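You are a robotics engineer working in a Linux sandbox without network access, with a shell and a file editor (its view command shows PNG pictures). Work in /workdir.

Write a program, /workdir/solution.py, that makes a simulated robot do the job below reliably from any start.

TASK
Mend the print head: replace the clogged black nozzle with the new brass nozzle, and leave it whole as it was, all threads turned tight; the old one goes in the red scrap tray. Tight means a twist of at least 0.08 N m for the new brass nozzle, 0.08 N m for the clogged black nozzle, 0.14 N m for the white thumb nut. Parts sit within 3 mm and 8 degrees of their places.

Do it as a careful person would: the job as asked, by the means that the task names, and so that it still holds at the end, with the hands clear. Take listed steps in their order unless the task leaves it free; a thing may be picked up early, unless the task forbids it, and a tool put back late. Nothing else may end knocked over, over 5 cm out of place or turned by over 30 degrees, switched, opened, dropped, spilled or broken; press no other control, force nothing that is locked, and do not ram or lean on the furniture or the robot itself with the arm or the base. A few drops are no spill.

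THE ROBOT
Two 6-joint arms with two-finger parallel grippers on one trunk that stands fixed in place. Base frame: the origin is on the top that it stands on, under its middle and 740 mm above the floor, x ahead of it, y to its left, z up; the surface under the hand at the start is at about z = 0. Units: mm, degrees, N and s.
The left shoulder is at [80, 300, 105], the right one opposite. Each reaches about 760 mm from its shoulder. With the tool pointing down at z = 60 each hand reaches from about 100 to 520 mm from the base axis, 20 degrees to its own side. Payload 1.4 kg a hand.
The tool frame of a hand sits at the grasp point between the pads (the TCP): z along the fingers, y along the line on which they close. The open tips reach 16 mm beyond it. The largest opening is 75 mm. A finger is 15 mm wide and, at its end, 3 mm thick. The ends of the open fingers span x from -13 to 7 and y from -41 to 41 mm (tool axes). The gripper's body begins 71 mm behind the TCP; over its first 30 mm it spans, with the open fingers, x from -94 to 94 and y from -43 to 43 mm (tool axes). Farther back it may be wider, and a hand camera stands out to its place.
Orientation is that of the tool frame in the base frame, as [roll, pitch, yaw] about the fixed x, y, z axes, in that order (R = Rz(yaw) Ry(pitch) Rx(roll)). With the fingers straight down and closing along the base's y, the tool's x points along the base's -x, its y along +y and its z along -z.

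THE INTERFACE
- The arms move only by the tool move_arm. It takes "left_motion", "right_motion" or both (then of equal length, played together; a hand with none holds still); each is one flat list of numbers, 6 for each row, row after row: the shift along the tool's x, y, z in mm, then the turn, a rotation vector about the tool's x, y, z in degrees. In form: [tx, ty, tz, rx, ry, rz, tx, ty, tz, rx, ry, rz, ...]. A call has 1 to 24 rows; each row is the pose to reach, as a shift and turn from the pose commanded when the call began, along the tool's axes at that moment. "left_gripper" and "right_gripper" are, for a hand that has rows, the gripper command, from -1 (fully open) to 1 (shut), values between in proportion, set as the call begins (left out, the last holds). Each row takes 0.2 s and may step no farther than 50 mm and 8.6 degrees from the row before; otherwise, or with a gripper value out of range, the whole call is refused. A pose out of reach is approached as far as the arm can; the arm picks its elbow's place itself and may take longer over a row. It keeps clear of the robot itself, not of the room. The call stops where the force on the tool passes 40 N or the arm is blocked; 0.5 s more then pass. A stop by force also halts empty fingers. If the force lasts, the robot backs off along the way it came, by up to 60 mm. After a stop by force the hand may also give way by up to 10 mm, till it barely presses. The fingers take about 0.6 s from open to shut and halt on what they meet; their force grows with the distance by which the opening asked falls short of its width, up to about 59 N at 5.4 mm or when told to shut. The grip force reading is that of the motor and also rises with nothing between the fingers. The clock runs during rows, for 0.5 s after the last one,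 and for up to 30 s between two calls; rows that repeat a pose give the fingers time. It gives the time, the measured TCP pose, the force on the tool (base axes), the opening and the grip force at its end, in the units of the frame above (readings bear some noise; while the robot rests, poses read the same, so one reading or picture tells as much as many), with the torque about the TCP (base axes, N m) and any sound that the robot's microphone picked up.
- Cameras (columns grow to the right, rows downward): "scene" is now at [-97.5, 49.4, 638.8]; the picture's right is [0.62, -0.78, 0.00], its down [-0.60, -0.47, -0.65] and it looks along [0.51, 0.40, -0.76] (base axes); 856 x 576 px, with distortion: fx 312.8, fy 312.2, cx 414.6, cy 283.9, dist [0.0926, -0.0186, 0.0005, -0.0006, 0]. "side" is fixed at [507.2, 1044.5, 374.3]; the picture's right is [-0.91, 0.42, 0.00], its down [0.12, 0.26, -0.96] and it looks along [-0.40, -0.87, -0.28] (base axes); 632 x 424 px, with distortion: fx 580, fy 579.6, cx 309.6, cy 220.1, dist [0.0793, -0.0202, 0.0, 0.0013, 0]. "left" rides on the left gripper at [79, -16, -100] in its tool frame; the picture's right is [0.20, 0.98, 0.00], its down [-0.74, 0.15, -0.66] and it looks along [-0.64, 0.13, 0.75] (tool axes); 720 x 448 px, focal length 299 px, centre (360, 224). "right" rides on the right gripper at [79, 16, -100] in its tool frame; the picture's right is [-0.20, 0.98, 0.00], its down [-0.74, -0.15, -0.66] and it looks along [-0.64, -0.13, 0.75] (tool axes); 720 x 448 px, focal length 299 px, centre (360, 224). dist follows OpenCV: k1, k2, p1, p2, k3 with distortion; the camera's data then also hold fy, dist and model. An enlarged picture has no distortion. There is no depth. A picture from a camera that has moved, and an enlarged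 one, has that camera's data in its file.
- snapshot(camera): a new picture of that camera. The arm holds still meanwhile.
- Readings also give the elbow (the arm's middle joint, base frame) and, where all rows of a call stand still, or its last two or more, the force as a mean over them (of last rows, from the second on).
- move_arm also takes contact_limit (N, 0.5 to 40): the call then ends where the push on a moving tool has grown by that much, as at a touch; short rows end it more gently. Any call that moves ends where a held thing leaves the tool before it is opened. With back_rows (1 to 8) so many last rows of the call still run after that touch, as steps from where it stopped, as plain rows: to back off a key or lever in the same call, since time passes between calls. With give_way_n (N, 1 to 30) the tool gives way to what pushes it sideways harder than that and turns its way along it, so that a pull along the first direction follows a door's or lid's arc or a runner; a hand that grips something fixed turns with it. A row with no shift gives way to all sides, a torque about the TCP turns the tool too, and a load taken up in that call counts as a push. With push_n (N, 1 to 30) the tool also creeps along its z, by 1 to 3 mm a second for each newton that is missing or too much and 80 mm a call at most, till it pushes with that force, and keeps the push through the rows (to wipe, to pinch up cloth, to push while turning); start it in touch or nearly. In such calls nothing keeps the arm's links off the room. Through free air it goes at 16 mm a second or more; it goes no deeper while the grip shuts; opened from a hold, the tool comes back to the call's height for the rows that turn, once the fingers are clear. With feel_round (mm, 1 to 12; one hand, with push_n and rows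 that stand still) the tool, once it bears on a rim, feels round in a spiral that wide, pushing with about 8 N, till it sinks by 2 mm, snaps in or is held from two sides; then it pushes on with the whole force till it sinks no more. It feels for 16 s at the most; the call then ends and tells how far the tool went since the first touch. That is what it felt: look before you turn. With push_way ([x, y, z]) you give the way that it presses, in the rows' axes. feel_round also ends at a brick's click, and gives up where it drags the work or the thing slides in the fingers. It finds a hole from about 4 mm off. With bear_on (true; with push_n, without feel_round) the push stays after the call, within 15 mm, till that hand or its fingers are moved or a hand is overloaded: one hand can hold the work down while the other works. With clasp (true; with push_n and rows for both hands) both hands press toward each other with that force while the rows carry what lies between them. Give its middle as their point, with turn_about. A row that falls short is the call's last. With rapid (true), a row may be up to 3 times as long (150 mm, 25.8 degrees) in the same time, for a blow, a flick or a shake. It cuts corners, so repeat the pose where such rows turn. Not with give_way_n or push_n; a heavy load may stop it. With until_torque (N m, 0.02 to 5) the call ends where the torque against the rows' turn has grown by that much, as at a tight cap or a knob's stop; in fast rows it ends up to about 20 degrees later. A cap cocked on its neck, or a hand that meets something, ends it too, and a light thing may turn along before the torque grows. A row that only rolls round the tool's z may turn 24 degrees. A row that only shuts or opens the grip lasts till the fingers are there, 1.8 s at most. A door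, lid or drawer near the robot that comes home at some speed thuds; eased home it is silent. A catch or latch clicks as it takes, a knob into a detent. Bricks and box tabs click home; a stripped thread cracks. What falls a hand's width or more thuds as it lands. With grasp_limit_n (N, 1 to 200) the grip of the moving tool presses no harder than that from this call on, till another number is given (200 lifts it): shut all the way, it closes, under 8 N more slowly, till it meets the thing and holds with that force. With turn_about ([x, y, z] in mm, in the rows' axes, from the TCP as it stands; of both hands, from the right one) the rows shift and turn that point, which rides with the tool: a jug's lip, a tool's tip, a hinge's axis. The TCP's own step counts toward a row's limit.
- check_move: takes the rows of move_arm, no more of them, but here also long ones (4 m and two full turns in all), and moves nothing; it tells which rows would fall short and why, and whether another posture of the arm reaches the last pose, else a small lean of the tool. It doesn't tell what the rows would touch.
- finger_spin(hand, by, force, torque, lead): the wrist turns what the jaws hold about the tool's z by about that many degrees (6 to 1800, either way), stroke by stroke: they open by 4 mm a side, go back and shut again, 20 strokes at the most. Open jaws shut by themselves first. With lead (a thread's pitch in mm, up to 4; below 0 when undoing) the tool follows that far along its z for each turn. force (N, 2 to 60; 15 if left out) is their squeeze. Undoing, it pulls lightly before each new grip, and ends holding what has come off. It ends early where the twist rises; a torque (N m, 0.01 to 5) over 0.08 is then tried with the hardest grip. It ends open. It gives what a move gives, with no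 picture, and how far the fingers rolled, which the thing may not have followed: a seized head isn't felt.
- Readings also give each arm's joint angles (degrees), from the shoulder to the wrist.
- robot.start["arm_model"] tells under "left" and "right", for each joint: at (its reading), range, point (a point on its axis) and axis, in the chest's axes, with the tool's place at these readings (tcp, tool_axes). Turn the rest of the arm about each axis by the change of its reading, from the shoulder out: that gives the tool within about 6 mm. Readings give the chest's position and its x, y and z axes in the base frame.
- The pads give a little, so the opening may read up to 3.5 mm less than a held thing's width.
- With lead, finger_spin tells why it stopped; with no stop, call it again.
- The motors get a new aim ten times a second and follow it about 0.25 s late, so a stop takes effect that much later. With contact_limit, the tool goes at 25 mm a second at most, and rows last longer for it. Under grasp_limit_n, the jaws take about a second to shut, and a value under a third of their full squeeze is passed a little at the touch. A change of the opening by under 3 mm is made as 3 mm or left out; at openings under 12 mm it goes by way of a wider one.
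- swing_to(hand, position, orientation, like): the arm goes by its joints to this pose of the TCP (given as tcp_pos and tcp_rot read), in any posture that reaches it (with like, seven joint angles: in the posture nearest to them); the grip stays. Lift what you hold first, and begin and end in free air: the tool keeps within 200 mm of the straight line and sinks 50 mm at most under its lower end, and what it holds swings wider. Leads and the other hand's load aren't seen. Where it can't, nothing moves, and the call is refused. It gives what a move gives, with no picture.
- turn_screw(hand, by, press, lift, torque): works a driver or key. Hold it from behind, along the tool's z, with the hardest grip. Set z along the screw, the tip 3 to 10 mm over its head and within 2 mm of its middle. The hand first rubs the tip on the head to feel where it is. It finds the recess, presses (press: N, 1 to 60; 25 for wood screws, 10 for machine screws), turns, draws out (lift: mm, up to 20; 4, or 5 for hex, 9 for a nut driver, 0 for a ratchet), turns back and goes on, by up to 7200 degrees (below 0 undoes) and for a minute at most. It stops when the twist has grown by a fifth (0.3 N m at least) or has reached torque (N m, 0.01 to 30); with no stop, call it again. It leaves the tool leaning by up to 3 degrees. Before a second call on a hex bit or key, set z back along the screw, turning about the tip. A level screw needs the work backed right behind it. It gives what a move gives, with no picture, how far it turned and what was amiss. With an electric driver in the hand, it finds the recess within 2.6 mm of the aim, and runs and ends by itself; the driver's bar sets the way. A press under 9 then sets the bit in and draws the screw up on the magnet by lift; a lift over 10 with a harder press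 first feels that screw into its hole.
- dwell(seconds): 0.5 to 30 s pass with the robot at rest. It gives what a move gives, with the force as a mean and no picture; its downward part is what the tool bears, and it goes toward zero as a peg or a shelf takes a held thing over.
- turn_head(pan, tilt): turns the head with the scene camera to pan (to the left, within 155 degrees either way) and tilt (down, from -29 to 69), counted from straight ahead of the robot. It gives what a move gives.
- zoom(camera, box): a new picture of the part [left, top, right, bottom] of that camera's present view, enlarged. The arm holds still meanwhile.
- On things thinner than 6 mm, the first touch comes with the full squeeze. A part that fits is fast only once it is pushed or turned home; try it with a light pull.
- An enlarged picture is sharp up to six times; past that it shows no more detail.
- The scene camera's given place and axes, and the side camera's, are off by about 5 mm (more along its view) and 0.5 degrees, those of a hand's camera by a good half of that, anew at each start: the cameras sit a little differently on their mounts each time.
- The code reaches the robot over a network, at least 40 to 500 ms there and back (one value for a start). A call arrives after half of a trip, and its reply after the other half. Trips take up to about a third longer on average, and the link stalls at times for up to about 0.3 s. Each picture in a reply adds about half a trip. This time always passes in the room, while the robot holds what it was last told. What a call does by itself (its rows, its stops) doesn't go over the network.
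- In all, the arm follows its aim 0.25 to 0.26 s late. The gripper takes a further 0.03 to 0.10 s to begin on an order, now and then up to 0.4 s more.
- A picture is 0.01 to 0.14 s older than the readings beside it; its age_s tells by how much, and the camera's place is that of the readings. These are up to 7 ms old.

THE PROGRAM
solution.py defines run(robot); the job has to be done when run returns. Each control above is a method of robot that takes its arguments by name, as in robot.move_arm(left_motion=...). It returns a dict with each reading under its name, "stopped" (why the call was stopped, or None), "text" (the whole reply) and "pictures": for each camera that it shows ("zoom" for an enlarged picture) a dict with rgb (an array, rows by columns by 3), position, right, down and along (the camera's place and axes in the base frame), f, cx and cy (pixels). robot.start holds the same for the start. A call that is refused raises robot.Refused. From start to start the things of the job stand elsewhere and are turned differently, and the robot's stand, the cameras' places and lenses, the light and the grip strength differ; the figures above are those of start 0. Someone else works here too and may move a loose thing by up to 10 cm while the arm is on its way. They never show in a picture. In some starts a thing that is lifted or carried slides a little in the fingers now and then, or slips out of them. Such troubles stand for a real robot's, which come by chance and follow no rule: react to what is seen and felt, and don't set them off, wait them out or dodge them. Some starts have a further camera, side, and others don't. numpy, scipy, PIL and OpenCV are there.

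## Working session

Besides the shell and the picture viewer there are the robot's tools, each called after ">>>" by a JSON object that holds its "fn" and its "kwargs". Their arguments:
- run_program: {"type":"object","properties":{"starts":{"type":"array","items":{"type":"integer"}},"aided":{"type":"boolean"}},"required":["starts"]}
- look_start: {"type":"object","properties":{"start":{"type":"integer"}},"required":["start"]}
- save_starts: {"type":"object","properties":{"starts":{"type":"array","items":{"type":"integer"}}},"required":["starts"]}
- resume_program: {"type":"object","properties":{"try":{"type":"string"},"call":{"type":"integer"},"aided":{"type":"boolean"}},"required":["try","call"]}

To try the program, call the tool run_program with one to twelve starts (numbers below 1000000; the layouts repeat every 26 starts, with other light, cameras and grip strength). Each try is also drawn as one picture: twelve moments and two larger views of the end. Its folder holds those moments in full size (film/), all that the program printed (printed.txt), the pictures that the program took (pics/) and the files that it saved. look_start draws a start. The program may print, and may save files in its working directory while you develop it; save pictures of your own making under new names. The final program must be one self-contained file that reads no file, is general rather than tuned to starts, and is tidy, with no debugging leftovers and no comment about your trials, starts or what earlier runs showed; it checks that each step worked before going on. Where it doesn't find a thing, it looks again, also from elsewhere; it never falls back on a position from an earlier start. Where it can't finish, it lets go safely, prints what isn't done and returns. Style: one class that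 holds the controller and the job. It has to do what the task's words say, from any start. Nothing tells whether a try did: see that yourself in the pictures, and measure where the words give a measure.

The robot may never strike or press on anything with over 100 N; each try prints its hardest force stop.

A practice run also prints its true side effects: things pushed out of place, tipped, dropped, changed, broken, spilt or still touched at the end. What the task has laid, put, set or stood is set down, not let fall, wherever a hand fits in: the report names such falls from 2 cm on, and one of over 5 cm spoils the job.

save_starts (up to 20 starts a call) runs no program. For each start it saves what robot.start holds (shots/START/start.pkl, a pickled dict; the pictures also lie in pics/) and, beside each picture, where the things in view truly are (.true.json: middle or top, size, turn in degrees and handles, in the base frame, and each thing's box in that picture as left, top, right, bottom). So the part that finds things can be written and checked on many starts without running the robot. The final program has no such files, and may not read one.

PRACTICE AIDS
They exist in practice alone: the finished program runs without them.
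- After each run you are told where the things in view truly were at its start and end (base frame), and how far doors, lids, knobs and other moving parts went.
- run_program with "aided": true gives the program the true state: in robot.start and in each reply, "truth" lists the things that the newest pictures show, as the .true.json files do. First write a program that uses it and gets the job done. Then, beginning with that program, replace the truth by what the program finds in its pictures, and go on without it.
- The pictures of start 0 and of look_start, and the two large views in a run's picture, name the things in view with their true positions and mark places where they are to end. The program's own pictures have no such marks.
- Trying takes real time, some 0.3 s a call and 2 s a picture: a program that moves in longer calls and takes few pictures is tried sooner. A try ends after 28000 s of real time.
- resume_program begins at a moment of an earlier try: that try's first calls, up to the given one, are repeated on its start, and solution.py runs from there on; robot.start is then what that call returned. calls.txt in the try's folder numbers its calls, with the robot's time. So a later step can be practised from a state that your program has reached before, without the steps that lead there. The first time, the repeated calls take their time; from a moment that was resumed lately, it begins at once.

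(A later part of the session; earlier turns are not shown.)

```bash
cd /workdir; cat src/e_core.py
```

```text
# ---------------------------------------------------------------- the parts of the job

# colour, area: the patch that a thing makes in a picture. tilts: how it can lie, the way to set it down first.
THINGS = {
    "thumb nut": Bag(shape=NUT, round=True, colour=WHITE, area=450, tilts=(0, 90, 180)),
    "fan duct": Bag(shape=DUCT, round=False, colour=ORANGE, area=1400, tilts=(-13.5, 180)),
    "heater sock": Bag(shape=SOCK, round=True, colour=BLUE, area=800, tilts=(0, 90, 180)),
    "old nozzle": Bag(shape=OLD_NOZZLE, round=True, colour=SOOT, area=300, tilts=(90, 0, 60, 123)),
    "new nozzle": Bag(shape=NEW_NOZZLE, round=True, colour=BRASS, area=300, tilts=(90, 0, 60, 123)),
    "tray": Bag(shape=TRAY, round=False, colour=RED, area=8500, tilts=(0,)),
    "stand": Bag(shape=STAND, round=False, colour=GREEN, area=2400, tilts=(0,)),
    "leaflet": Bag(shape=LEAFLET)}
SHAPES = {name: thing.shape for name, thing in THINGS.items()}

# seat: where a part belongs on the head. width, depth: how it is gripped. stems: thinner ends that can be gripped.
# clear, inside, entry: heights over the seat at which it is just free, safely entered, and as deep as it drops.
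# tight: the twist that its thread needs.
NOZZLE = Bag(seat=pose(85 * UP), width=18, depth=12, clear=11, inside=7.5, entry=3.5, tight=0.08,
             stems=((1, 7.8), (-1, 6)))
PARTS = {
    "thumb nut": Bag(seat=pose(STUD + 106.5 * UP), width=22, depth=8.5,
                     clear=9, inside=7.3, entry=5.5, tight=0.14, stems=()),
    "fan duct": Bag(seat=pose(STUD + 90 * UP), width=34, depth=9, clear=25, inside=3, entry=0, tight=None, stems=()),
    "heater sock": Bag(seat=pose(85 * UP), width=28, depth=8, clear=36, inside=8, entry=2, tight=None, stems=()),
    "old nozzle": NOZZLE, "new nozzle": NOZZLE}
PITCH, ROLL, HOVER, TRAVEL, SQUEEZE = 1.0, 105 * DEG, 25.0, 62.0, 30.0

# Parts of the estimate: the joints' constant errors, their play, the hand camera's seat, the print head.
BIAS, PLAY, MOUNT, PLACE = slice(0, 6), slice(6, 12), slice(12, 18), slice(18, 24)
PLAY_SIZE = np.array([0.15, 0.12, 0.12, 0.3, 0.3, 0.4]) * DEG
LAG = np.array([0.1, 0.12, 0.15, 0.4, 0.5, 0.6]) * DEG


def resting(name, tilt):
    """The pose of a thing that lies on the table at this tilt, with its middle over the origin."""
    R = turn([0, tilt * DEG, 0])
    points = np.vstack([s.points for s in SHAPES[name]]) @ R.T
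    middle = 0 if THINGS[name].round else (points[:, 0].min() + points[:, 0].max()) / 2
    return pose((-middle, 0, -points[:, 2].min()), R)


def is_upright(in_hand):
    """Whether a part so held can stand upright with the hand and its camera above it."""
    return in_hand[2, 2] < -0.5 and in_hand[0, 2] > -0.5


class Mishap(Exception):
    """A step did not work."""


class PrintHeadMender:
    def __init__(self, robot):
        self.robot = robot
        self.start = robot.start
        self.reading = robot.start
        self.random = np.random.default_rng(0)
        self.fitted = {"old nozzle": 0.0, "heater sock": 0.0, "fan duct": 0.0, "thumb nut": 0.0}
        self.loose, self.littered = {}, []
        self.hand = self.held = self.in_hand = None

    # ------------------------------------------------------------ readings and the estimate

    def choose_hand(self, head):
        self.hand, other = ("left", "right") if head[1, 3] > 0 else ("right", "left")
        self.arm, idle = arm_model(self.start, self.hand), arm_model(self.start, other)
        self.idle = np.vstack([arm_balls(idle, links(idle, idle.zero)), (*carry(idle.tool, (-10, 0, -70)), 105)])
        self.lens = self.start["pictures"][self.hand]
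        self.mount_read = inverse(self.read_pose(self.start)) @ camera_pose(self.lens)
        self.head_guess = head
        self.state = np.zeros(24)
        self.cov = np.diag(np.r_[np.array([1.2, 1.2, 1.2, 2.5, 2.5, 2.5]) * DEG, PLAY_SIZE,
                                 [2.6] * 3, [0.4 * DEG] * 3, 7, 7, 0.3, 0.1 * DEG, 0.1 * DEG, 3 * DEG] ** 2)
        self.q = self.arm.zero
        self.note_pose(self.read_pose(self.reading))
        self.aim, self.aim_doubt, self.touching = self.q, 0.5, False

    def read(self, name):
        return np.array(self.reading[f"{self.hand}_{name}"])

    def read_pose(self, reply):
        axes = Rotation.from_euler("xyz", reply[f"{self.hand}_tcp_rot"], degrees=True).as_matrix()
        return pose(reply[f"{self.hand}_tcp_pos"], axes)

    def note_pose(self, tool):
        """Takes a pose as the motors read it; the further a joint went, the less its error is known."""
        angles = self.read("joint angles")[JOINTS] * self.arm.signs * DEG
        q = joints_for(self.arm, tool, angles)
        q = angles if q is None else q
        travel = np.abs(q - self.q)
        keep = np.ones(24)
        keep[PLAY] = np.exp(-0.1 - travel / (2 * DEG))
        self.state *= keep
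        self.cov *= np.outer(keep, keep)
        self.cov[PLAY, PLAY] += np.diag(PLAY_SIZE ** 2 * (1 - keep[PLAY] ** 2))
        self.cov[BIAS, BIAS] += np.diag((0.3 * DEG) ** 2 * travel * [0.2, 1, 1, 1, 0.5, 0.2])
        self.q = q

    def call(self, control, **arguments):
        reply = getattr(self.robot, control)(**arguments)
        if "left_tcp_pos" in reply and self.hand:
            self.reading = reply
            self.note_pose(self.read_pose(reply))
        return reply

    def error(self):
        return self.state[BIAS] + self.state[PLAY]

    def tool(self, state=None):
        state = self.state if state is None else state
        return forward(self.arm, self.q + state[BIAS] + state[PLAY])

    def mount(self, state=None):
        return nudge(self.mount_read, (self.state if state is None else state)[MOUNT])

    def eye(self, state=None):
        return self.tool(state) @ self.mount(state)

    def head(self, state=None):
        return nudge(self.head_guess, (self.state if state is None else state)[PLACE])

    def seat(self, name, height=0.0):
        return shifted(self.head() @ PARTS[name].seat, UP * height)

    def where(self, name):
        if name == self.held:
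            return self.tool() @ self.in_hand
        return self.seat(name, self.fitted[name]) if name in self.fitted else self.loose[name]

    def head_solids(self, but=None):
        return HEAD + [moved(s, shifted(PARTS[name].seat, UP * height))
                       for name, height in self.fitted.items() if name != but for s in SHAPES[name]]

    def things(self, but=None):
        """What stands on the table, as (solids, pose)."""
        return [(self.head_solids(but), self.head())] + [(SHAPES[n], T) for n, T in self.loose.items() if n != but]

    # ------------------------------------------------------------ looking with the hand camera

    def zoom(self, camera, lens, X, margin):
        """An enlarged picture of a camera that takes in the points X, given in its frame."""
        size = np.array(lens["rgb"].shape[1::-1])
        uv = np.clip(pixels(lens, X), 0, size)
        half = (np.ptp(uv, axis=0) / 2 + margin * lens["f"] / max(X[:, 2].mean(), 50)) / size
        half = np.clip(half.max(), 0.09, 0.49) * size
        middle = np.clip((uv.min(0) + uv.max(0)) / 2, half, size - half)
        corners = [int(v) for v in np.r_[middle - half, middle + half]]
        return self.call("zoom", camera=camera, box=corners)["pictures"]["zoom"]

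    def snapshot(self, camera):
        return self.call("snapshot", camera=camera)["pictures"][camera]

    def picture(self, points, margin=10.0):
        picture = self.zoom(self.hand, self.lens, carry(inverse(self.eye()), np.atleast_2d(points)), margin)
        self.note_pose(camera_pose(picture) @ inverse(self.mount_read))
        return picture

    def in_view(self, but=None):
        """All that the hand camera may see, as (solids, pose in the camera)."""
        things = [(fingers(self.read("grip_width")), self.tool())] + self.things(but)[but == "head":]
        if self.held not in (None, but):
            things.append((SHAPES[self.held], self.where(self.held)))
        return [(solids, inverse(self.eye()) @ T) for solids, T in things]

    def measure(self, picture, solids, predict, own_cov, others, least=0.35):
        """Fits the solids near predict(state), their pose in the camera, and learns from a good fit."""
        guess = predict(self.state)
        H = np.stack([offset(guess, predict(self.state + 1e-5 * e)) / 1e-5 for e in np.eye(24)], 1)
        cov = H @ self.cov @ H.T + own_cov
        fit = track(picture, solids, guess, 2 * cov + spread(0.5, 0.3), others)
        fit.good = fit.score >= least
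        if fit.good:
            seen = refine(picture, solids, fit.pose, guess, cov, others, (3, 3))
            gain = np.linalg.inv(cov)
            miss = gain @ offset(guess, seen.pose)
            gain = gain - gain @ np.linalg.inv(gain + seen.info) @ gain
            self.state = self.state + self.cov @ H.T @ miss
            self.cov = self.cov - self.cov @ H.T @ gain @ H @ self.cov
            fit.pose = seen.pose
        return fit

    def see_fingers(self):
        opening = float(self.read("grip_width"))
        corners = [(0, y * (opening / 2 + 8), z) for y in (-1, 1) for z in (16, -22)]
        return self.measure(self.picture(carry(self.tool(), corners), 6), fingers(opening),
                            lambda state: inverse(self.mount(state)), spread(0.1, 0.1), ()).good

    def see_head(self):
        """Takes a picture of the print head and brings the estimate up to date; gives the picture."""
        corners = [(x, y, 30) for x in (-30, 60) for y in (-25, 25)] + [(-20, 0, 110), (55, 0, 115)]
        points = carry(self.head(), corners)
        picture = self.picture(np.vstack([points, self.tool()[:3, 3]]) if self.held else points, 14)
        fit = self.measure(picture, self.head_solids(), lambda state: inverse(self.eye(state)) @ self.head(state),
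                           spread(0.05, 0.05), self.in_view("head"))
        if not fit.good:
            raise Mishap("the print head is not seen where it should be")
        return picture

    def doubt(self, name, T, mm, degrees):
        """The covariance of a thing's pose T from deviations in the outer axes; a round thing's spin is left out."""
        cov = within(spread(mm, degrees), T)
        if THINGS[name].round:
            cov[5], cov[:, 5], cov[5, 5] = 0, 0, 1e-10
        return cov

    def see_fitted(self, name, doubt=2.0, least=0.25):
        """Measures how high a part on the print head stands over its seat; tells whether it is there."""
        picture, T = self.see_head(), self.where(name)
        fit = track(picture, SHAPES[name], inverse(self.eye()) @ T,
                    self.doubt(name, T, (0.3, 0.3, doubt), 1.0), self.in_view(name))
        self.note_fit(picture, fit)
        if fit.score >= least:
            self.fitted[name] = (self.eye() @ fit.pose - self.seat(name))[2, 3]
        return fit.score >= least

    def see_held(self, picture=None):
        """Measures how the part lies in the fingers, where it may have slid."""
        name = self.held
        picture = picture or self.picture(self.where(name)[:3, 3], 45 if name == "fan duct" else 28)

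        def fit_near(T, mm, degrees):
            return track(picture, SHAPES[name], inverse(self.mount()) @ T,
                         self.doubt(name, T, (mm, 0.4, mm), (1.5, degrees, 1.5)), self.in_view(name))

        fit, slid = fit_near(self.gripped, 2, 4), fit_near(self.in_hand, 4, 12)
        if slid.score > max(fit.score + 0.08, 0.35):
            fit, self.gripped = slid, self.mount() @ slid.pose
        self.note_fit(picture, fit)
        if fit.score < 0.2:
            raise Mishap(f"the {name} is not seen in the fingers")
        self.in_hand = self.mount() @ fit.pose

    def see_loose(self, name, mm=4.0, degrees=8.0):
        """Measures a thing that lies near where it was last seen; tells whether it is there."""
        T = self.loose[name]
        picture = self.picture(carry(T, np.vstack([s.points for s in SHAPES[name]])), 14 + 2 * mm)
        fit = self.measure(picture, SHAPES[name], lambda state: inverse(self.eye(state)) @ T,
                           self.doubt(name, T, (mm, mm, 0.5), (1, 1, degrees)), self.in_view(name))
        if fit.good:
            step = offset(T, self.eye() @ fit.pose).reshape(2, 3) @ T[:3, :3].T
            self.loose[name] = pose(T[:3, 3] + step[0] * [1, 1, 0], turn(step[1] * UP) @ T[:3, :3])
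        return fit.good

    def see(self, name):
        if not (self.see_fitted(name) if name in self.fitted else self.see_loose(name)):
            raise Mishap(f"the {name} is no longer where it was")

    def note_fit(self, picture, fit):
        pass

    # ------------------------------------------------------------ keeping clear of things

    def room(self, opening=None, but=None, load=True):
        """A function that tells how far the arm and its load keep from all else at given joint angles."""
        fences = [s.fence @ inverse(T) for solids, T in self.things(but) + [(MAST, np.eye(4))] for s in solids]
        fences.append(np.array([[0, 0, 1.0, 0]]))
        planes, starts = np.vstack(fences), np.cumsum([0] + [len(f) for f in fences[:-1]])
        hand = hand_balls(self.read("grip_width") if opening is None else opening, self.mount()[:3, 3])
        if self.held and load:
            points = carry(self.in_hand, np.vstack([s.points[::1 + len(s.points) // 24] for s in SHAPES[self.held]]))
            hand = np.vstack([hand, np.c_[points, np.zeros(len(points))]])

        def gap(q):
            frames = links(self.arm, q)
            limbs = arm_balls(self.arm, frames)
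            balls = np.vstack([np.c_[carry(frames[-1] @ self.arm.tool, hand[:, :3]), hand[:, 3]], limbs[2:]])
            gaps = np.maximum.reduceat(balls[:, :3] @ planes[:, :3].T + planes[:, 3], starts, axis=1)
            return min((gaps - balls[:, 3:]).min(), ball_gap(balls, self.idle),
                       ball_gap(balls[:len(hand)], limbs[:7]) + 10)
        return gap

    def leeway(self, q):
        """How far the joints are from their limits, in degrees."""
        return -90 if q is None else ((self.arm.limits + self.error() - q) * [[-1], [1]]).min() / DEG

    def best(self, choices, gap, hover=0.0):
        """Of (cost, tool pose, ...) choices, the cheapest that the arm reaches with room to spare, or None."""
        rated = []
        for choice in sorted(choices, key=lambda choice: choice[0]):
            if rated and choice[0] >= min(rating for rating, _ in rated):
                break
            low = posture(self.arm, choice[1])
            if self.leeway(low) > 3 and gap(low) > -0.5:
                high = joints_for(self.arm, lifted(choice[1], hover), low)
                if self.leeway(high) > 0 and gap(high) > 0:
                    spare = min(self.leeway(low), self.leeway(high) + 3)
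                    rated.append((choice[0] + 3 / (1 + gap(low)) + 8 / (1 + gap(high)) + 8 / spare, choice))
        return min(rated, key=lambda rating: rating[0])[1] if rated else None

    def route(self, goal):
        """Corners of a way in joint angles from here to goal that keeps clear of things."""
        here, gap = self.q + self.error(), self.room()
        ends = [(q, gap(q)) for q in (here, goal)]

        def length(a, b):
            return np.linalg.norm((b - a) * [350, 350, 350, 200, 200, 80])

        def is_free(corners):
            for a, b in zip(corners, corners[1:]):
                t = 0.0
                while t < 1:
                    q = a + t * (b - a)
                    spare = gap(q) - min(18, *(g - 1.5 + 0.06 * length(q, end) for end, g in ends))
                    if spare < 0:
                        return False
                    t += (spare + 4) / max(length(a, b), 1)
            return True

        ways = [[here, goal]]
        for width in np.linspace(0.1, 0.8, 1500):
            shares = np.sort(self.random.random(self.random.integers(1, 3)))[:, None]
            swerve = width * self.random.normal(size=6) * [0.5, 1, 1, 0.7, 0.5, 0.5]
            corners = here + shares * (goal - here) + swerve + 0.4 * width * self.random.normal(size=(len(shares), 6))
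            ways.append([here, *np.clip(corners, *(self.arm.limits + self.error() + [[0.02], [-0.02]])), goal])
        for way in sorted(ways, key=lambda way: sum(map(length, way, way[1:]))):
            if is_free(way):
                return [(length(a, b), a, b) for a, b in zip(way, way[1:])]
        raise Mishap("no free way for the arm is found")

    # ------------------------------------------------------------ moving

    def send(self, aims, grip=None, **options):
        """Gives the arm these joint aims, a row each; tells whether it went through without a stop."""
        most, queue = np.array([48, 8.3 * DEG]) * (3 if options.get("rapid") else 1), []
        for a, b in zip([self.aim, *aims], aims):
            step = np.linalg.norm(offset(forward(self.arm, a), forward(self.arm, b)).reshape(2, 3), axis=1)
            queue += list(np.linspace(a, b, int((step / most).max()) + 2)[1:])
        if grip is not None:
            options[f"{self.hand}_gripper"] = float(np.clip(1 - grip / 37.5, -1, 1))
        for k in range(0, len(queue), 24):
            rows = [offset(forward(self.arm, self.aim), forward(self.arm, q)) for q in queue[k:k + 24]]
            options[f"{self.hand}_motion"] = [float(v) for row in rows for v in np.r_[row[:3], row[3:] / DEG]]
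            stopped = self.call("move_arm", **options)["stopped"]
            self.aim = queue[k:k + 24][-1]
            if stopped or "push_n" in options:
                self.aim, self.aim_doubt = self.q, 10.0
            if self.held and ("left the tool" in str(stopped) or self.read("grip_width") < 0.58 * self.held_width):
                name = self.held
                self.loose[name], self.held = self.where(name), None
                raise Mishap(f"the {name} slipped out of the fingers")
            if stopped:
                return False
        return True

    def follow(self, path, **options):
        """Takes the true joints along path, aiming ahead of each by what its friction holds back."""
        last, lead, aims = self.q, np.clip(self.aim - self.q, -LAG, LAG), []
        for q in np.array(path) - self.error():
            lead, last = np.clip(lead + 3 * (q - last), -LAG, LAG), q
            aims.append(q + lead)
        done = self.send(aims, **options)
        if done and not self.touching:
            share = self.aim_doubt / (self.aim_doubt + 1)
            self.aim = self.aim + share * (self.q + lead - self.aim)
            self.aim_doubt = (1 - share) * self.aim_doubt + 0.1
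        return done

    def go(self, target):
        """Travels to a tool pose, round whatever is in the way."""
        goal = posture(self.arm, target)
        goal = np.clip(goal, *(self.arm.limits + self.error() + [[0.01], [-0.01]]))
        path = []
        for length, a, b in self.route(goal):
            t = np.linspace(0, 1, int(max(length / 32, np.abs(b - a).max() / (6 * DEG))) + 4)[1:, None]
            path += list(a + (t - 0.1 * np.sin(2 * np.pi * t)) * (b - a))
        if not self.follow(path):
            raise Mishap("the arm was stopped on its way")

    def go_over(self, target, height):
        """Travels to a pose at least this high over target and, where there is room, too high to meet anything loose."""
        high = lifted(target, max(height, TRAVEL - target[2, 3]))
        self.go(high if self.best([(0, high)], self.room()) else lifted(target, height))

    def move(self, target, pace=25.0, turning=7.0, **options):
        """Takes the tool straight to target, in steps of pace mm and turning degrees at most."""
        here, a, b = self.tool(), self.q + self.error(), posture(self.arm, target)
        swing = max(np.abs(b - a).max(), np.linalg.norm(offset(here, target)[3:]))
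        n = int(np.ceil(max(np.linalg.norm(target[:3, 3] - here[:3, 3]) / pace, swing / (turning * DEG), 1)))
        return self.follow([joints_for(self.arm, pose((here + t * (target - here))[:3, 3], forward(self.arm, q)[:3, :3]), q)
                            for t in np.arange(1, n + 1) / n for q in [a + t * (b - a)]], **options)

    def aimed(self):
        return forward(self.arm, self.aim + self.error())

    def steer(self, poses, **options):
        """Aims the true tool at the poses, a row each, with no allowance for friction."""
        aims = [joints_for(self.arm, T, self.aim + self.error()) - self.error() for T in poses]
        return self.send(list(np.clip(aims, *(self.arm.limits + [[0.005], [-0.005]]))), **options)

    def sink(self, depth, pace=1.5, up=UP, **options):
        """Lowers the aim in a straight line, or raises it."""
        start, n = self.aimed(), int(abs(depth) / pace) + 1
        return self.steer([shifted(start, -up * depth * k / n) for k in range(1, n + 1)], **options)

    def rise(self):
        """Lifts the hand well clear of what is under it."""
        height = self.tool()[2, 3]
        if height < 135:
            self.sink(-max(min(HOVER, 145 - height), TRAVEL - height), 5)
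        self.touching = False

    def line_up(self, goal, look, mm):
        """Comes down to goal() again and again, always the same way so that friction repeats itself,
        and takes out the error that look() shows."""
        for _ in range(6):
            aimed = goal() @ inverse(self.tool()) @ self.aimed()
            aside = unit(np.cross(UP, aimed[:3, 3] - self.arm.points[0]))
            self.steer([shifted(aimed, UP * h + aside * a) for h, a in
                        ((7, 1), (7, 2.5), (5.6, 2), (4.2, 1.2), (2.8, 0.4), (1.4, 0), (0, 0))])
            look()
            miss = (goal() - self.tool())[:3, 3]
            if np.linalg.norm(miss[:2]) < mm and abs(miss[2]) < 2 * mm:
                break

    def set_grip(self, opening, force=None):
        return self.send([self.aim], opening, **({} if force is None else {"grasp_limit_n": force}))

    def rolled(self, position, roll):
        """The tool pose that points down at position with the last joint at roll."""
        yaw = heading(self.arm.points[0] - position) + roll
        for _ in range(4):
            yaw += roll - (posture(self.arm, pointing_down(position, yaw)) - self.error())[5]
        return pointing_down(position, yaw)
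```

```bash
cd /workdir; cat dev/lib.py dev/lg dev/sm solution.py dev/feas.py dev/mont.py dev/truth.py
```

```text
"dev access to the source parts + logging"
import glob,pickle,sys,os,time
import linecache
_src=''.join(open(_f).read() for _f in sorted(glob.glob('/workdir/src/*.py')))
linecache.cache['ALL']=(len(_src),None,_src.splitlines(True),'ALL')
exec(compile(_src,'ALL','exec'))
np.set_printoptions(precision=2,suppress=True,linewidth=200)
T00=time.time()
K=np.array([1,1,1,1/DEG,1/DEG,1/DEG])
def draw(p,fits):
    im=p['rgb'].copy()
    for f in fits:
        for u,g in zip(pixels(p,carry(f.pose,f.edges.points)),f.found):
            im[int(np.clip(u[1],0,im.shape[0]-1)),int(np.clip(u[0],0,im.shape[1]-1))]=(0,255,0) if g>.4 else (255,0,255)
    return im
class Dev(PrintHeadMender):
    def __init__(s,robot):
        s.n=0;s.ncall=0;s.truth={};s.log=open('log.txt','w',buffering=1)
        super().__init__(robot)
        for t in robot.start.get('truth',[]): s.truth[t['name']]=t
    def p(s,*a): print(*a,file=s.log)
    def call(s,control,**a):
        r=super().call(control,**a);s.ncall+=1
        for t in r.get('truth',[]): s.truth[t['name']]=t
        if 'left_tcp_pos' in r and s.hand:
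            T=inverse(s.head())@s.tool()
            ex=[l for l in r['text'].split('\n') if not l.startswith(('stops so far','clock','left_','right_','chest','head pan','left joints','right joints'))]
            m=a.get(s.hand+'_motion')
            s.p('#%d %.0fs/%.0f'%(s.ncall,r['clock'],time.time()-T00),control,'%dr'%(len(m)//6) if m else '',{k.replace(s.hand+'_',''):(round(v,2) if isinstance(v,float) else v) for k,v in a.items() if 'motion' not in k and k!='hand'} or '',
              '-> p',T[:3,3].round(1),'z',(T[:2,2]/DEG).round(1),'j6 %.0f'%(s.q[5]/DEG),'F',s.read('force'),'Tz',s.read('torque')[2],'w',s.read('grip_width'),s.read('grasp_force'),*ex)
        return r
    def save(s,p,fits=(),tag=''):
        q={k:v for k,v in p.items() if isinstance(k,str)}
        if s.hand: q.update(eye=s.eye(),tool=s.tool(),head=s.head(),mount=s.mount(),width=float(s.read('grip_width')),hand=s.hand,in_hand=s.in_hand,held=s.held,fitted=dict(s.fitted),q=s.q)
        q.update(tag=tag,fits=list(fits),truth=dict(s.truth));pickle.dump(q,open('p%03d.pkl'%s.n,'wb'));s.n+=1
    def measure(s,picture,solids,predict,own_cov,others,least=.35):
        g=predict(s.state);f=super().measure(picture,solids,predict,own_cov,others,least);tag=sys._getframe(1).f_code.co_name
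        s.p('  pic',s.n,tag,'score %.2f n %d'%(f.score,len(f.found)),'surprise',(offset(g,f.pose)*K).round(1));s.save(picture,[f],tag);return f
    def shot(s,points,margin=10,tag=''):
        p=s.picture(np.atleast_2d(points),margin);s.p('  pic',s.n,tag);s.save(p,tag=tag);return p
    def side(s,at,half=45,tag='side',cam='side'):
        p=s.start['pictures'][cam];Hh,W=p['rgb'].shape[:2];u=pixels(p,carry(inverse(camera_pose(p)),[at]))[0]
        k=min(half*p['f']/np.linalg.norm(np.array(at)-p['position']),Hh/2-1);kw=k*W/Hh;u=np.clip(u,[kw,k],[W-kw,Hh-k])
        p=s.call('zoom',camera=cam,box=[int(u[0]-kw),int(u[1]-k),int(u[0]+kw),int(u[1]+k)])['pictures']['zoom'];s.p('  pic',s.n,tag);s.save(p,tag=tag)
    def tr(s,name):
        t=s.truth.get(name);s.p('  TRUTH',name,t and (t['centre'],t['yaw'],t['tilt'],t['foot_top_z']))
    def checkpoint(s,tag):
        d={k:v for k,v in vars(s).items() if k not in('robot','log')};pickle.dump(d,open('ck_%s.pkl'%tag,'wb'));s.p('CHECKPOINT',tag,'call',s.ncall)
    def restore(s,run,tag):
        d=pickle.load(open(glob.glob('/workdir/runs/%s/ck_%s.pkl'%(run,tag))[0],'rb'));vars(s).update(d);s.n=0
        if isinstance(s.fitted,list):
            N={'nut':'thumb nut','duct':'fan duct','sock':'heater sock'};s.fitted={N.get(k,k):0.0 for k in s.fitted}
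            h,st,cv,q,aim,rd=s.head_guess,s.state,s.cov,s.q,s.aim,s.reading;s.choose_hand(h);s.state,s.cov,s.q,s.aim=st,cv,q,aim
    def note_fit(s,picture,f):
        tag=sys._getframe(1).f_code.co_name
        if not s.hand: s.p('  pic',s.n,tag,'score %.2f n %d'%(f.score,len(f.found)));return s.save(picture,[f],tag)
        s.p('  pic',s.n,tag,'score %.2f n %d'%(f.score,len(f.found)),*(('moved',(offset(s.gripped,s.mount()@f.pose)*K).round(1),'rel',(offset(s.seat(s.held),s.eye()@f.pose)*K)[:5].round(1)) if tag=='see_held' else ('at',carry(inverse(s.head()),(s.eye()@f.pose)[:3,3]).round(1))));s.save(picture,[f],tag)
    def note_bare(s,picture,c):
        s.p('  pic',s.n,'bare n',len(c),'top',np.sort(c)[::-1][[0,min(11,len(c)-1)]].round(3) if len(c) else '');s.save(picture,tag='bare')
    def true_pose(s,name):
        t=s.truth[TN[name]];c=np.array(t['centre']);y=t['yaw']*DEG
        if name in('tray','stand','leaflet'): return upright(c*[1,1,0],y)
        if name=='fan duct': return upright(c*[1,1,0]+25*level(y),y)@PARTS[name].rest
        R=turn(UP*(y+NY))@turn([0,t['tilt']*DEG,0])
        if t['tilt']<10: return upright(c*[1,1,0],0)@PARTS[name].rest
        return pose(c-.5*R[:,2],R)
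    def compare(s,n):
        import truth as TR
        T=TR.truth(n%26);H=TR.head_true(n%26);out=['head',(offset(H,s.head())*K)[[0,1,5]].round(1)]
        for k,P in s.loose.items():
            t=T.get(TN[k])
            if t is None: out+=[k,'?'];continue
            a=carry(inverse(s.head()),P[:3,3])-carry(inverse(H),t['centre']);ax=P[:3,2] if 'nozzle' in k else P[:3,0];per=360 if 'nozzle' in k else 180
            out+=[k,a[:2+('nozzle' in k)].round().astype(int),'y%d'%(((heading(ax)-heading(s.head()[:3,0])+heading(H[:3,0]))/DEG-t['yaw']+per/2)%per-per/2)]+(['t%d'%(np.arccos(P[2,2])/DEG-t['tilt'])] if 'nozzle' in k else [])
        s.p('COMPARE',*out);return out
    def cheat(s,n):
        import truth as TR
        s.truth={**TR.truth(n%26),**s.truth}
        for k in ('tray','stand','leaflet','new nozzle'):
            if TN[k] in s.truth: s.loose[k]=s.true_pose(k)
NY=0
TN={'tray':'red scrap tray','stand':'nozzle stand','leaflet':'print head leaflet','new nozzle':'new brass nozzle','old nozzle':'clogged black nozzle','thumb nut':'white thumb nut','fan duct':'fan duct','heater sock':'heater sock'}
def _wrap(name):
    f=getattr(PrintHeadMender,name)
    def g(s,*a,**k):
        s.p('>>',name,*[x if isinstance(x,str) else round(float(x),2) for x in a if isinstance(x,(str,float,int))])
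        if name in CK: s.checkpoint('%s_%d'%(name,s.ncall))
        try: return f(s,*a,**k)
        except Exception as e:
            if name in('remove','install','recover'): s.p('!!',name,repr(e))
            raise
    setattr(Dev,name,g)
CK=('remove','install','put_on','tighten','park','scrap')
for _n in CK+('unscrew','set_down','pick_up','lay_out','stroke','spot','locate','recover','press_home','take_off','fetch','withdraw','look_at'):
    if hasattr(PrintHeadMender,_n): _wrap(_n)
#!/bin/bash
# last run's log (or run glob $1)
d=$(ls -dt /workdir/runs/${1:-*}* | head -1); echo $d; sed 's/  */ /g; s/\[ /[/g; s/\. / /g; s/\.\]/]/g; s/move_arm //; s/-0 /0 /g' $d/log.txt
#!/usr/bin/env python3
"summary of logs: sm RUN[_startS]"
import sys,glob,re,numpy as np
for d in sorted(glob.glob('/workdir/runs/%s*'%sys.argv[1]),key=lambda d:int(d.split('start')[-1])):
    L=open(d+'/log.txt').read().split('\n');o=[];n=0;sc={};t=''
    for l in L:
        m=re.match(r'#(\d+) (\d+)s',l)
        if m:
            t=m.group(1)
            if 'heard' in l: o.append('<'+l.split('heard:')[1].strip()[:14]+'>')
            if 'stopped' in l and 'changed' not in l and 'cha' not in l: o.append('[STOP#%s %s]'%(t,l.split('):')[-1][:50]))
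        if l.startswith('>> stroke'): n+=1;continue
        if l.startswith('>>') or l.startswith('!!'):
            if n: o.append('x%d'%n);n=0
            w=l.split()
            if l.startswith('!!'): o.append('\n   !!#%s %s\n  '%(t,l.split('(',1)[1][:-1]))
            elif w[1] in('remove','install'): o.append('| %s:%s'%(w[1][:3],w[-2][:3]+w[-1][:1]))
            elif w[1] in('lay_out','locate','look_at','put_on'): o.append({'lay_out':'LAY','locate':'L','look_at':'.','put_on':'put'}[w[1]])
        m=re.match(r'\s+pic (\d+) (\w+) score ([\d.]+)',l)
        if m and m.group(2) not in('spot','find_head'): sc.setdefault(m.group(2),[]).append((float(m.group(3)),int(m.group(1))))
    print(d.split('/')[-1],*o);print('   min',*['%s %.2f@%d'%(k[4:],*min(v)) for k,v in sc.items()],'Traceback' in '\n'.join(L) and 'FAILED' or '')
import sys;sys.path.insert(0,'/workdir/dev')
from lib import *
import traceback
class X(Dev):
    def tighten(s,name):
        Dev.tighten(s,name)
        low,high=s.roll_range(name);s.start_turning(name,low+50*DEG)
        def rep(tag):
            lag=(s.q[5]-s.aim[5])/DEG;t=[s.read('torque')[2]]
            for k in range(3): s.call('dwell',seconds=1);t.append(s.read('torque')[2])
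            s.p('TWIST',name,tag,'lag %.2f'%lag,np.array(t),'h %.1f'%s.fitted[name],s.read('grasp_force'))
        s.move(s.over_seat(name,low),turning=12,rapid=True);rep('free')
        for f in (20,30,30,40,40,50,200,200,200,30):
            s.stroke(name,low+50*DEG,low,f);rep(f)
        s.set_grip(PARTS[name].width+13);s.rise()
def run(robot):
    n=int(os.getcwd().split('start')[-1]);s=X(robot)
    try: s.mend();s.checkpoint('done');print('done')
    except Exception: s.p(traceback.format_exc());print(traceback.format_exc()[-300:])
from lib import *
import truth as TR
def make(n):
    class R: start=TR.start(n)
    s=Dev(R);s.choose_hand(TR.head_true(n));s.cheat(n);return s
def desc(s,name,c):
    if not c: return 'NONE'
    T=s.where(name)@c[0];return 'w%g/%g tilt%d lean%d'%(c[1],c[2],-np.arcsin(T[2,0])/DEG,np.arcsin(T[2,1])/DEG)
if __name__=='__main__':
  os.chdir('/tmp')
  for n in map(int,sys.argv[1:]):
    s=make(n);o=[n];t=time.time()
    for name in ("thumb nut", "fan duct", "heater sock", "old nozzle"):
        if PARTS[name].tight:
            try: o.append((np.array(s.roll_range(name))/DEG).round())
            except Mishap: o.append('NOROLL')
        else: o.append(desc(s,name,s.choose_grip(name,s.grips(name))))
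        del s.fitted[name]
    name='new nozzle';c=s.choose_grip(name,s.fitting_grips(name));o+=['| direct',desc(s,name,c)]
    if not c: o+=['| any',desc(s,name,s.choose_grip(name,s.grips(name)))]
    print(*o,'%.0fs'%(time.time()-t))
import sys,pickle,glob,cv2,numpy as np
def mont(ims,out='/workdir/v/a.png',cols=2,w=None):
    if w: ims=[cv2.resize(i,(w,i.shape[0]*w//i.shape[1]),interpolation=cv2.INTER_AREA) for i in ims]
    h=max(i.shape[0] for i in ims);w=max(i.shape[1] for i in ims);rows=-(-len(ims)//cols)
    M=np.zeros((rows*h,cols*w,3),np.uint8)
    for k,i in enumerate(ims): M[k//cols*h:k//cols*h+i.shape[0],k%cols*w:k%cols*w+i.shape[1]]=i
    cv2.imwrite(out,M[...,::-1])
def load(run,n):
    r,s=(str(run)+':*').split(':')[:2]
    return pickle.load(open(glob.glob('/workdir/runs/%03d_start%s/p%03d.pkl'%(int(r),s,n))[0],'rb'))
if __name__=='__main__':
    sys.path.insert(0,'/workdir/dev');from lib import draw
    run=sys.argv[1];cols=int(sys.argv[2]);w=int(sys.argv[3]);ims=[]
    for a in sys.argv[4:]:
        for n in (range(int(a.split('-')[0]),int(a.split('-')[1])+1) if '-' in a else [int(a)]):
            p=load(run,n);i=draw(p,p.get('fits',[]));cv2.putText(i,'%d %s'%(n,p.get('tag','')),(5,25),0,.8,(255,255,0),2);ims.append(i)
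    mont(ims,cols=cols,w=w)
import json,glob,pickle,numpy as np
def truth(n):
    T={}
    for f in sorted(glob.glob('/workdir/shots/%d/pics/*.true.json'%n)):
        for t in json.load(open(f))['things']: T.setdefault(t['name'],t)
    return T
def start(n): return pickle.load(open('/workdir/shots/%d/start.pkl'%n,'rb'))
def head_true(n):
    from lib import upright,DEG,level
    o=truth(n)['fan duct'];return upright(np.r_[o['centre'][:2],0]-17*level(o['yaw']*DEG),o['yaw']*DEG)
```

```bash
cd /workdir; dev/sm 031; dev/lg 031_start9 | grep -n "install new" | head -2; dev/lg 031_start9 | awk '/install new nozzle/{f=1} f' | head -70 | cut -c1-220
```

```text
031_start9 . . . L L L . . . . . | rem:thun x9 | rem:fand | rem:heas <pop> | rem:oldn x5 L | ins:newn 
   !!#235 'the fingers do not get round the new nozzle'
   L | ins:newn 
   !!#254 'the fingers do not get round the new nozzle'
   L | ins:newn 
   !!#273 'the fingers do not get round the new nozzle'
   L | ins:newn 
   !!#292 'the fingers do not get round the new nozzle'
   L | ins:newn 
   !!#311 'the fingers do not get round the new nozzle'
   L | ins:newn 
   !!#330 'the fingers do not get round the new nozzle'
   L | ins:newn 
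   !!#349 'the fingers do not get round the new nozzle'
   L | ins:newn 
   !!#366 'the fingers do not get round the new nozzle'
  
   min fingers 0.66@1 head 0.68@73 fitted 0.61@76 held 0.51@33 loose 0.56@93 FAILED
031_start19 . . . L L . . L . | rem:thun x9 | rem:fand | rem:heas <pop> | rem:oldn x5 L | ins:newn LAY put 
   !!#313 'the new nozzle does not go on'
   | ins:newn put 
   !!#363 'the new nozzle does not go on'
   | ins:newn put 
   !!#411 'the new nozzle does not go on'
   | ins:newn put 
   !!#457 'the new nozzle does not go on'
   | ins:newn put 
   !!#517 'the new nozzle does not go on'
   | ins:newn put 
   !!#571 'the new nozzle does not go on'
   | ins:newn put 
   !!#631 'the new nozzle does not go on'
   | ins:newn put 
   !!#683 'the new nozzle does not go on'
  
   min fingers 0.54@1 head 0.65@101 fitted 0.66@78 held 0.50@33 loose 0.48@86 FAILED
303:>> install new nozzle
328:>> install new nozzle
>> install new nozzle
CHECKPOINT install_222 call 222
>> fetch new nozzle
>> pick_up new nozzle
#223 382s/397 1r {'gripper': 0.31} -> p [-192.4 20.2 60.7] z [9.3 37 ] j6 -79 F [2.8 2.9 -0.2] Tz -0.04 w 25.3 0.0
#224 389s/402 24r -> p [72.5 79.4 109 ] z [11 33.2] j6 -45 F [1.7 -2.5 2.2] Tz -0.09 w 25.3 0.1
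#225 391s/403 8r -> p [135.3 -4.2 55.4] z [22.4 30.4] j6 -33 F [0.8 -2.9 2.6] Tz -0.13 w 25.3 0.0
 pic 86 see_loose score 0.58 n 1017 surprise [-2.6 8.2 6.2 -5.7 -0.2 0.4]
#227 394s/406 7r -> p [139.6 12.9 42.5] z [19.2 32.9] j6 -30 F [0.9 0.2 3.2] Tz -0.1 w 25.3 0.0
 pic 87 see_loose score 0.59 n 1042 surprise [-1 0.3 0.2 -0.1 0.1 0.1]
#229 396s/409 7r -> p [138.9 10.3 42.2] z [19 33.1] j6 -29 F [1.4 0.1 3.4] Tz -0.08 w 25.3 0.1
 pic 88 see_loose score 0.59 n 1013 surprise [-0.1 0.4 0 0 0.1 0 ]
#231 399s/411 11r {'contact_limit': 12} -> p [135.4 15.6 33.1] z [18.1 33.7] j6 -29 F [-0.5 -1.1 1.4] Tz 0.12 w 25.3 0.1 stopped in row 7 (left hand): the force on the tool changed by as much as was asked (hand on the ro
 pic 89 see_loose score 0.59 n 1001 surprise [-0.4 0.3 0.4 0.3 0.4 0.1]
#233 401s/413 6r {'contact_limit': 12} -> p [135 15.7 32.7] z [18 33.7] j6 -29 F [-2.4 -3.5 3.9] Tz 0.2 w 25.3 0.1 stopped in row 3 (left hand): the force on the tool changed by as much as was asked (hand on the robot's 
 pic 90 see_loose score 0.60 n 1002 surprise [-0.2 0.3 -0.1 -0.2 0.2 0 ]
#235 403s/415 6r {'contact_limit': 12} -> p [134.6 16.2 32.3] z [17.9 33.7] j6 -29 F [-1.2 -2.9 0.9] Tz -0.02 w 25.3 0.0 stopped in row 3 (left hand): the force on the tool changed by as much as was asked (hand on the ro
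 pic 91 see_loose score 0.59 n 1002 surprise [-0.3 0 0 0.1 0.2 0 ]
!! install Mishap('the fingers do not get round the new nozzle')
>> recover new nozzle
#237 405s/417 6r -> p [136.3 17.2 61 ] z [18.2 33.9] j6 -29 F [-0.2 -0.5 -4.7] Tz -0.03 w 25.3 0.0
#238 406s/418 1r {'gripper': -1.0} -> p [135.3 16.8 61.5] z [18.2 33.8] j6 -30 F [-1.5 -2 -0.9] Tz 0.02 w 75.0 0.0
>> locate new nozzle
>> spot new nozzle
 pic 92 spot score 0.55 n 1087 at [139.8 32.6 9.5]
>> install new nozzle
CHECKPOINT install_240 call 240
>> fetch new nozzle
>> pick_up new nozzle
#241 410s/423 1r {'gripper': 0.31} -> p [134.5 17.5 61.8] z [17.9 33.9] j6 -29 F [-2.1 -0.4 -2.8] Tz 0.05 w 26.7 0.0
#242 412s/424 3r -> p [142.4 4.3 58 ] z [20.3 32.2] j6 -30 F [-0.1 -3.5 1.3] Tz 0.0 w 26.7 0.0
 pic 93 see_loose score 0.56 n 1092 surprise [-0.3 0.2 0.1 -0.3 -0.5 0 ]
#244 414s/427 7r -> p [133.9 7.9 38.8] z [19.5 31.6] j6 -32 F [-1.7 0.3 3.2] Tz 0.03 w 26.7 0.1
 pic 94 see_loose score 0.60 n 1055 surprise [-0.3 0.9 -0.1 -1.8 0.2 0.1]
#246 417s/429 7r -> p [139.3 9.4 40.1] z [19.5 32.3] j6 -30 F [0.9 -1.3 3 ] Tz -0.09 w 26.7 0.0
 pic 95 see_loose score 0.59 n 1023 surprise [-0.2 -0.4 0.3 0.1 0.1 0 ]
#248 420s/432 7r -> p [138.8 10.3 41.8] z [19 32.9] j6 -30 F [1.8 0.1 2.8] Tz -0.11 w 26.7 0.0
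 pic 96 see_loose score 0.59 n 1014 surprise [-0.1 0 -0.1 0 0.1 0 ]
#250 422s/434 11r {'contact_limit': 12} -> p [133.9 17.5 32.3] z [18.1 33.5] j6 -30 F [-1.4 -0.5 2 ] Tz 0.22 w 26.7 0.1 stopped in row 7 (left hand): the force on the tool changed by as much as was asked (hand on the rob
 pic 97 see_loose score 0.60 n 1002 surprise [0.1 0.8 -0.4 -0.1 0.2 0 ]
#252 424s/436 6r {'contact_limit': 12} -> p [133.7 17.8 32.5] z [18.1 33.6] j6 -30 F [-2.2 -1.4 4.2] Tz 0.25 w 26.7 0.0 stopped in row 3 (left hand): the force on the tool changed by as much as was asked (hand on the rob
 pic 98 see_loose score 0.60 n 1002 surprise [0 -0.2 0 0.2 0.3 0 ]
#254 426s/438 6r {'contact_limit': 12} -> p [133.8 17.7 32.3] z [18.1 33.6] j6 -30 F [-2.3 -3 3.7] Tz 0.19 w 26.7 0.1 stopped in row 3 (left hand): the force on the tool changed by as much as was asked (hand on the robot
 pic 99 see_loose score 0.60 n 1002 surprise [-0.1 0.1 -0.1 0 0.3 0 ]
!! install Mishap('the fingers do not get round the new nozzle')
>> recover new nozzle
#256 429s/440 6r -> p [135.7 17.6 60.2] z [18.7 33.7] j6 -30 F [0.4 -0.8 -4 ] Tz -0.02 w 26.7 0.0
#257 430s/441 1r {'gripper': -1.0} -> p [135.2 17.1 60.4] z [18.6 33.7] j6 -30 F [0.7 -1.1 0.3] Tz -0.06 w 75.0 0.1
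>> locate new nozzle
>> spot new nozzle
 pic 100 spot score 0.54 n 1088 at [139.7 31.5 9.5]
>> install new nozzle
CHECKPOINT install_259 call 259
>> fetch new nozzle
>> pick_up new nozzle
#260 434s/446 1r {'gripper': 0.31} -> p [134.3 17.7 60.7] z [18.4 33.7] j6 -30 F [-1.1 -1.4 -2.8] Tz 0.04 w 26.7 0.1
#261 435s/447 3r -> p [142.2 2.4 55.6] z [20.6 32.1] j6 -30 F [0 -2.6 1.4] Tz -0.1 w 26.7 0.1
 pic 101 see_loose score 0.57 n 1056 surprise [-0.1 1 0.2 -0.6 -0.4 0 ]
#263 438s/449 7r -> p [133 10.2 41.1] z [19 32.2] j6 -32 F [0.5 -0.4 2.1] Tz 0.05 w 26.7 0.1
 pic 102 see_loose score 0.60 n 1055 surprise [0 -0.3 0.2 -1.5 0.3 0 ]
#265 441s/452 7r -> p [139.4 9.4 40.8] z [19.7 32.3] j6 -31 F [0.4 0.9 2.7] Tz -0.11 w 26.7 0.1
 pic 103 see_loose score 0.57 n 1043 surprise [-0.1 0.6 -0.3 -0.3 0.2 0 ]
#267 443s/454 7r -> p [138.2 11.3 42.1] z [19.1 32.7] j6 -30 F [1.5 -0.5 3.7] Tz -0.07 w 26.7 0.0
 pic 104 see_loose score 0.58 n 1042 surprise [-0.3 -0.4 0.2 -0.1 0.2 0 ]
#269 446s/457 10r {'contact_limit': 12} -> p [134.3 16.8 32 ] z [18.4 33.4] j6 -31 F [-1.7 -2.8 2.8] Tz 0.12 w 26.7 0.1 stopped in row 7 (left hand): the force on the tool changed by as much as was asked (hand on the rob
 pic 105 see_loose score 0.61 n 1007 surprise [0 0.7 -0.1 0 0.2 0 ]
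#271 448s/459 6r {'contact_limit': 12} -> p [133.1 18 32.1] z [18.2 33.6] j6 -31 F [-0.7 0.8 2.4] Tz 0.21 w 26.7 0.1 stopped in row 3 (left hand): the force on the tool changed by as much as was asked (hand on the robot'
 pic 106 see_loose score 0.59 n 1003 surprise [0.1 0.3 -0.4 0 0.2 0 ]
#273 450s/461 6r {'contact_limit': 12} -> p [133 18.3 32.1] z [18.1 33.6] j6 -31 F [-1.5 -2.8 1.9] Tz 0.13 w 26.7 0.0 stopped in row 3 (left hand): the force on the tool changed by as much as was asked (hand on the robot
 pic 107 see_loose score 0.59 n 1001 surprise [-0.1 -0.2 0.2 0.2 0.3 0 ]
```

```bash
cd /workdir; grep -o "stopped in row 7.*" runs/031_start9/log.txt | head -1; python3 dev/mont.py 31:9 2 600 89 92; ls runs/031_start9 | grep -v "^p[0-9]" | head -30; ls runs/031_start9/film; cat runs/031_start9/printed.txt | head -30
```

```text
stopped in row 7 (left hand): the force on the tool changed by as much as was asked (hand on the robot's body); the commanded pose now lies on the row's line, as far along as the tool got
calls.txt
ck_install_222.pkl
ck_install_240.pkl
ck_install_259.pkl
ck_install_278.pkl
ck_install_297.pkl
ck_install_316.pkl
ck_install_335.pkl
ck_install_354.pkl
ck_park_103.pkl
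ck_park_127.pkl
ck_park_152.pkl
ck_remove_114.pkl
ck_remove_138.pkl
ck_remove_163.pkl
ck_remove_29.pkl
ck_scrap_209.pkl
film
film.png
log.txt
pics
printed.txt
solution.py
00_0s.png
01_15s.png
02_50s.png
03_77s.png
04_100s.png
05_127s.png
06_179s.png
07_221s.png
08_284s.png
09_354s.png
10_490s.png
11_564s.png
Try 1: the fingers do not get round the new nozzle.
Try 2: the fingers do not get round the new nozzle.
Try 3: the fingers do not get round the new nozzle.
Try 4: the fingers do not get round the new nozzle.
Try 5: the fingers do not get round the new nozzle.
Try 6: the fingers do not get round the new nozzle.
Try 7: the fingers do not get round the new nozzle.
Try 8: the fingers do not get round the new nozzle.
s.mend();s.checkpoint('done');print('done')
         ~~~~~~^^
  File "ALL", line 1523, in mend
    self.attempt(self.install, name)
    ~~~~~~~~~~~~^^^^^^^^^^^^^^^^^^^^
  File "ALL", line 1507, in attempt
    raise Mishap(f"the {name} is not dealt with")
lib.Mishap: the new nozzle is not dealt with
```

View /workdir/v/a.png

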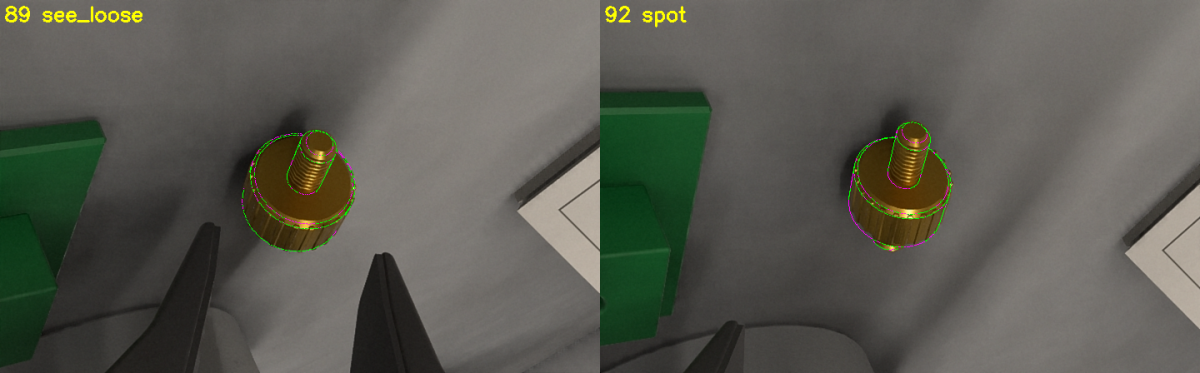

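```bash
cd /workdir; python3 - <<'E'
import cv2,numpy as np
a=cv2.imread('runs/031_start9/film/10_490s.png');print(a.shape)
cv2.imwrite('v/a.png',a)
E
ls shots/9/pics shots/0/pics
```

```text
(400, 640, 3)
shots/0/pics:
000_left.json
000_left.png
000_left.true.json
000_right.json
000_right.png
000_right.true.json
000_scene.json
000_scene.png
000_scene.true.json
000_side.json
000_side.png
000_side.true.json

shots/9/pics:
000_left.json
000_left.png
000_left.true.json
000_right.json
000_right.png
000_right.true.json
000_scene.json
000_scene.png
000_scene.true.json
000_side.json
000_side.png
000_side.true.json
```

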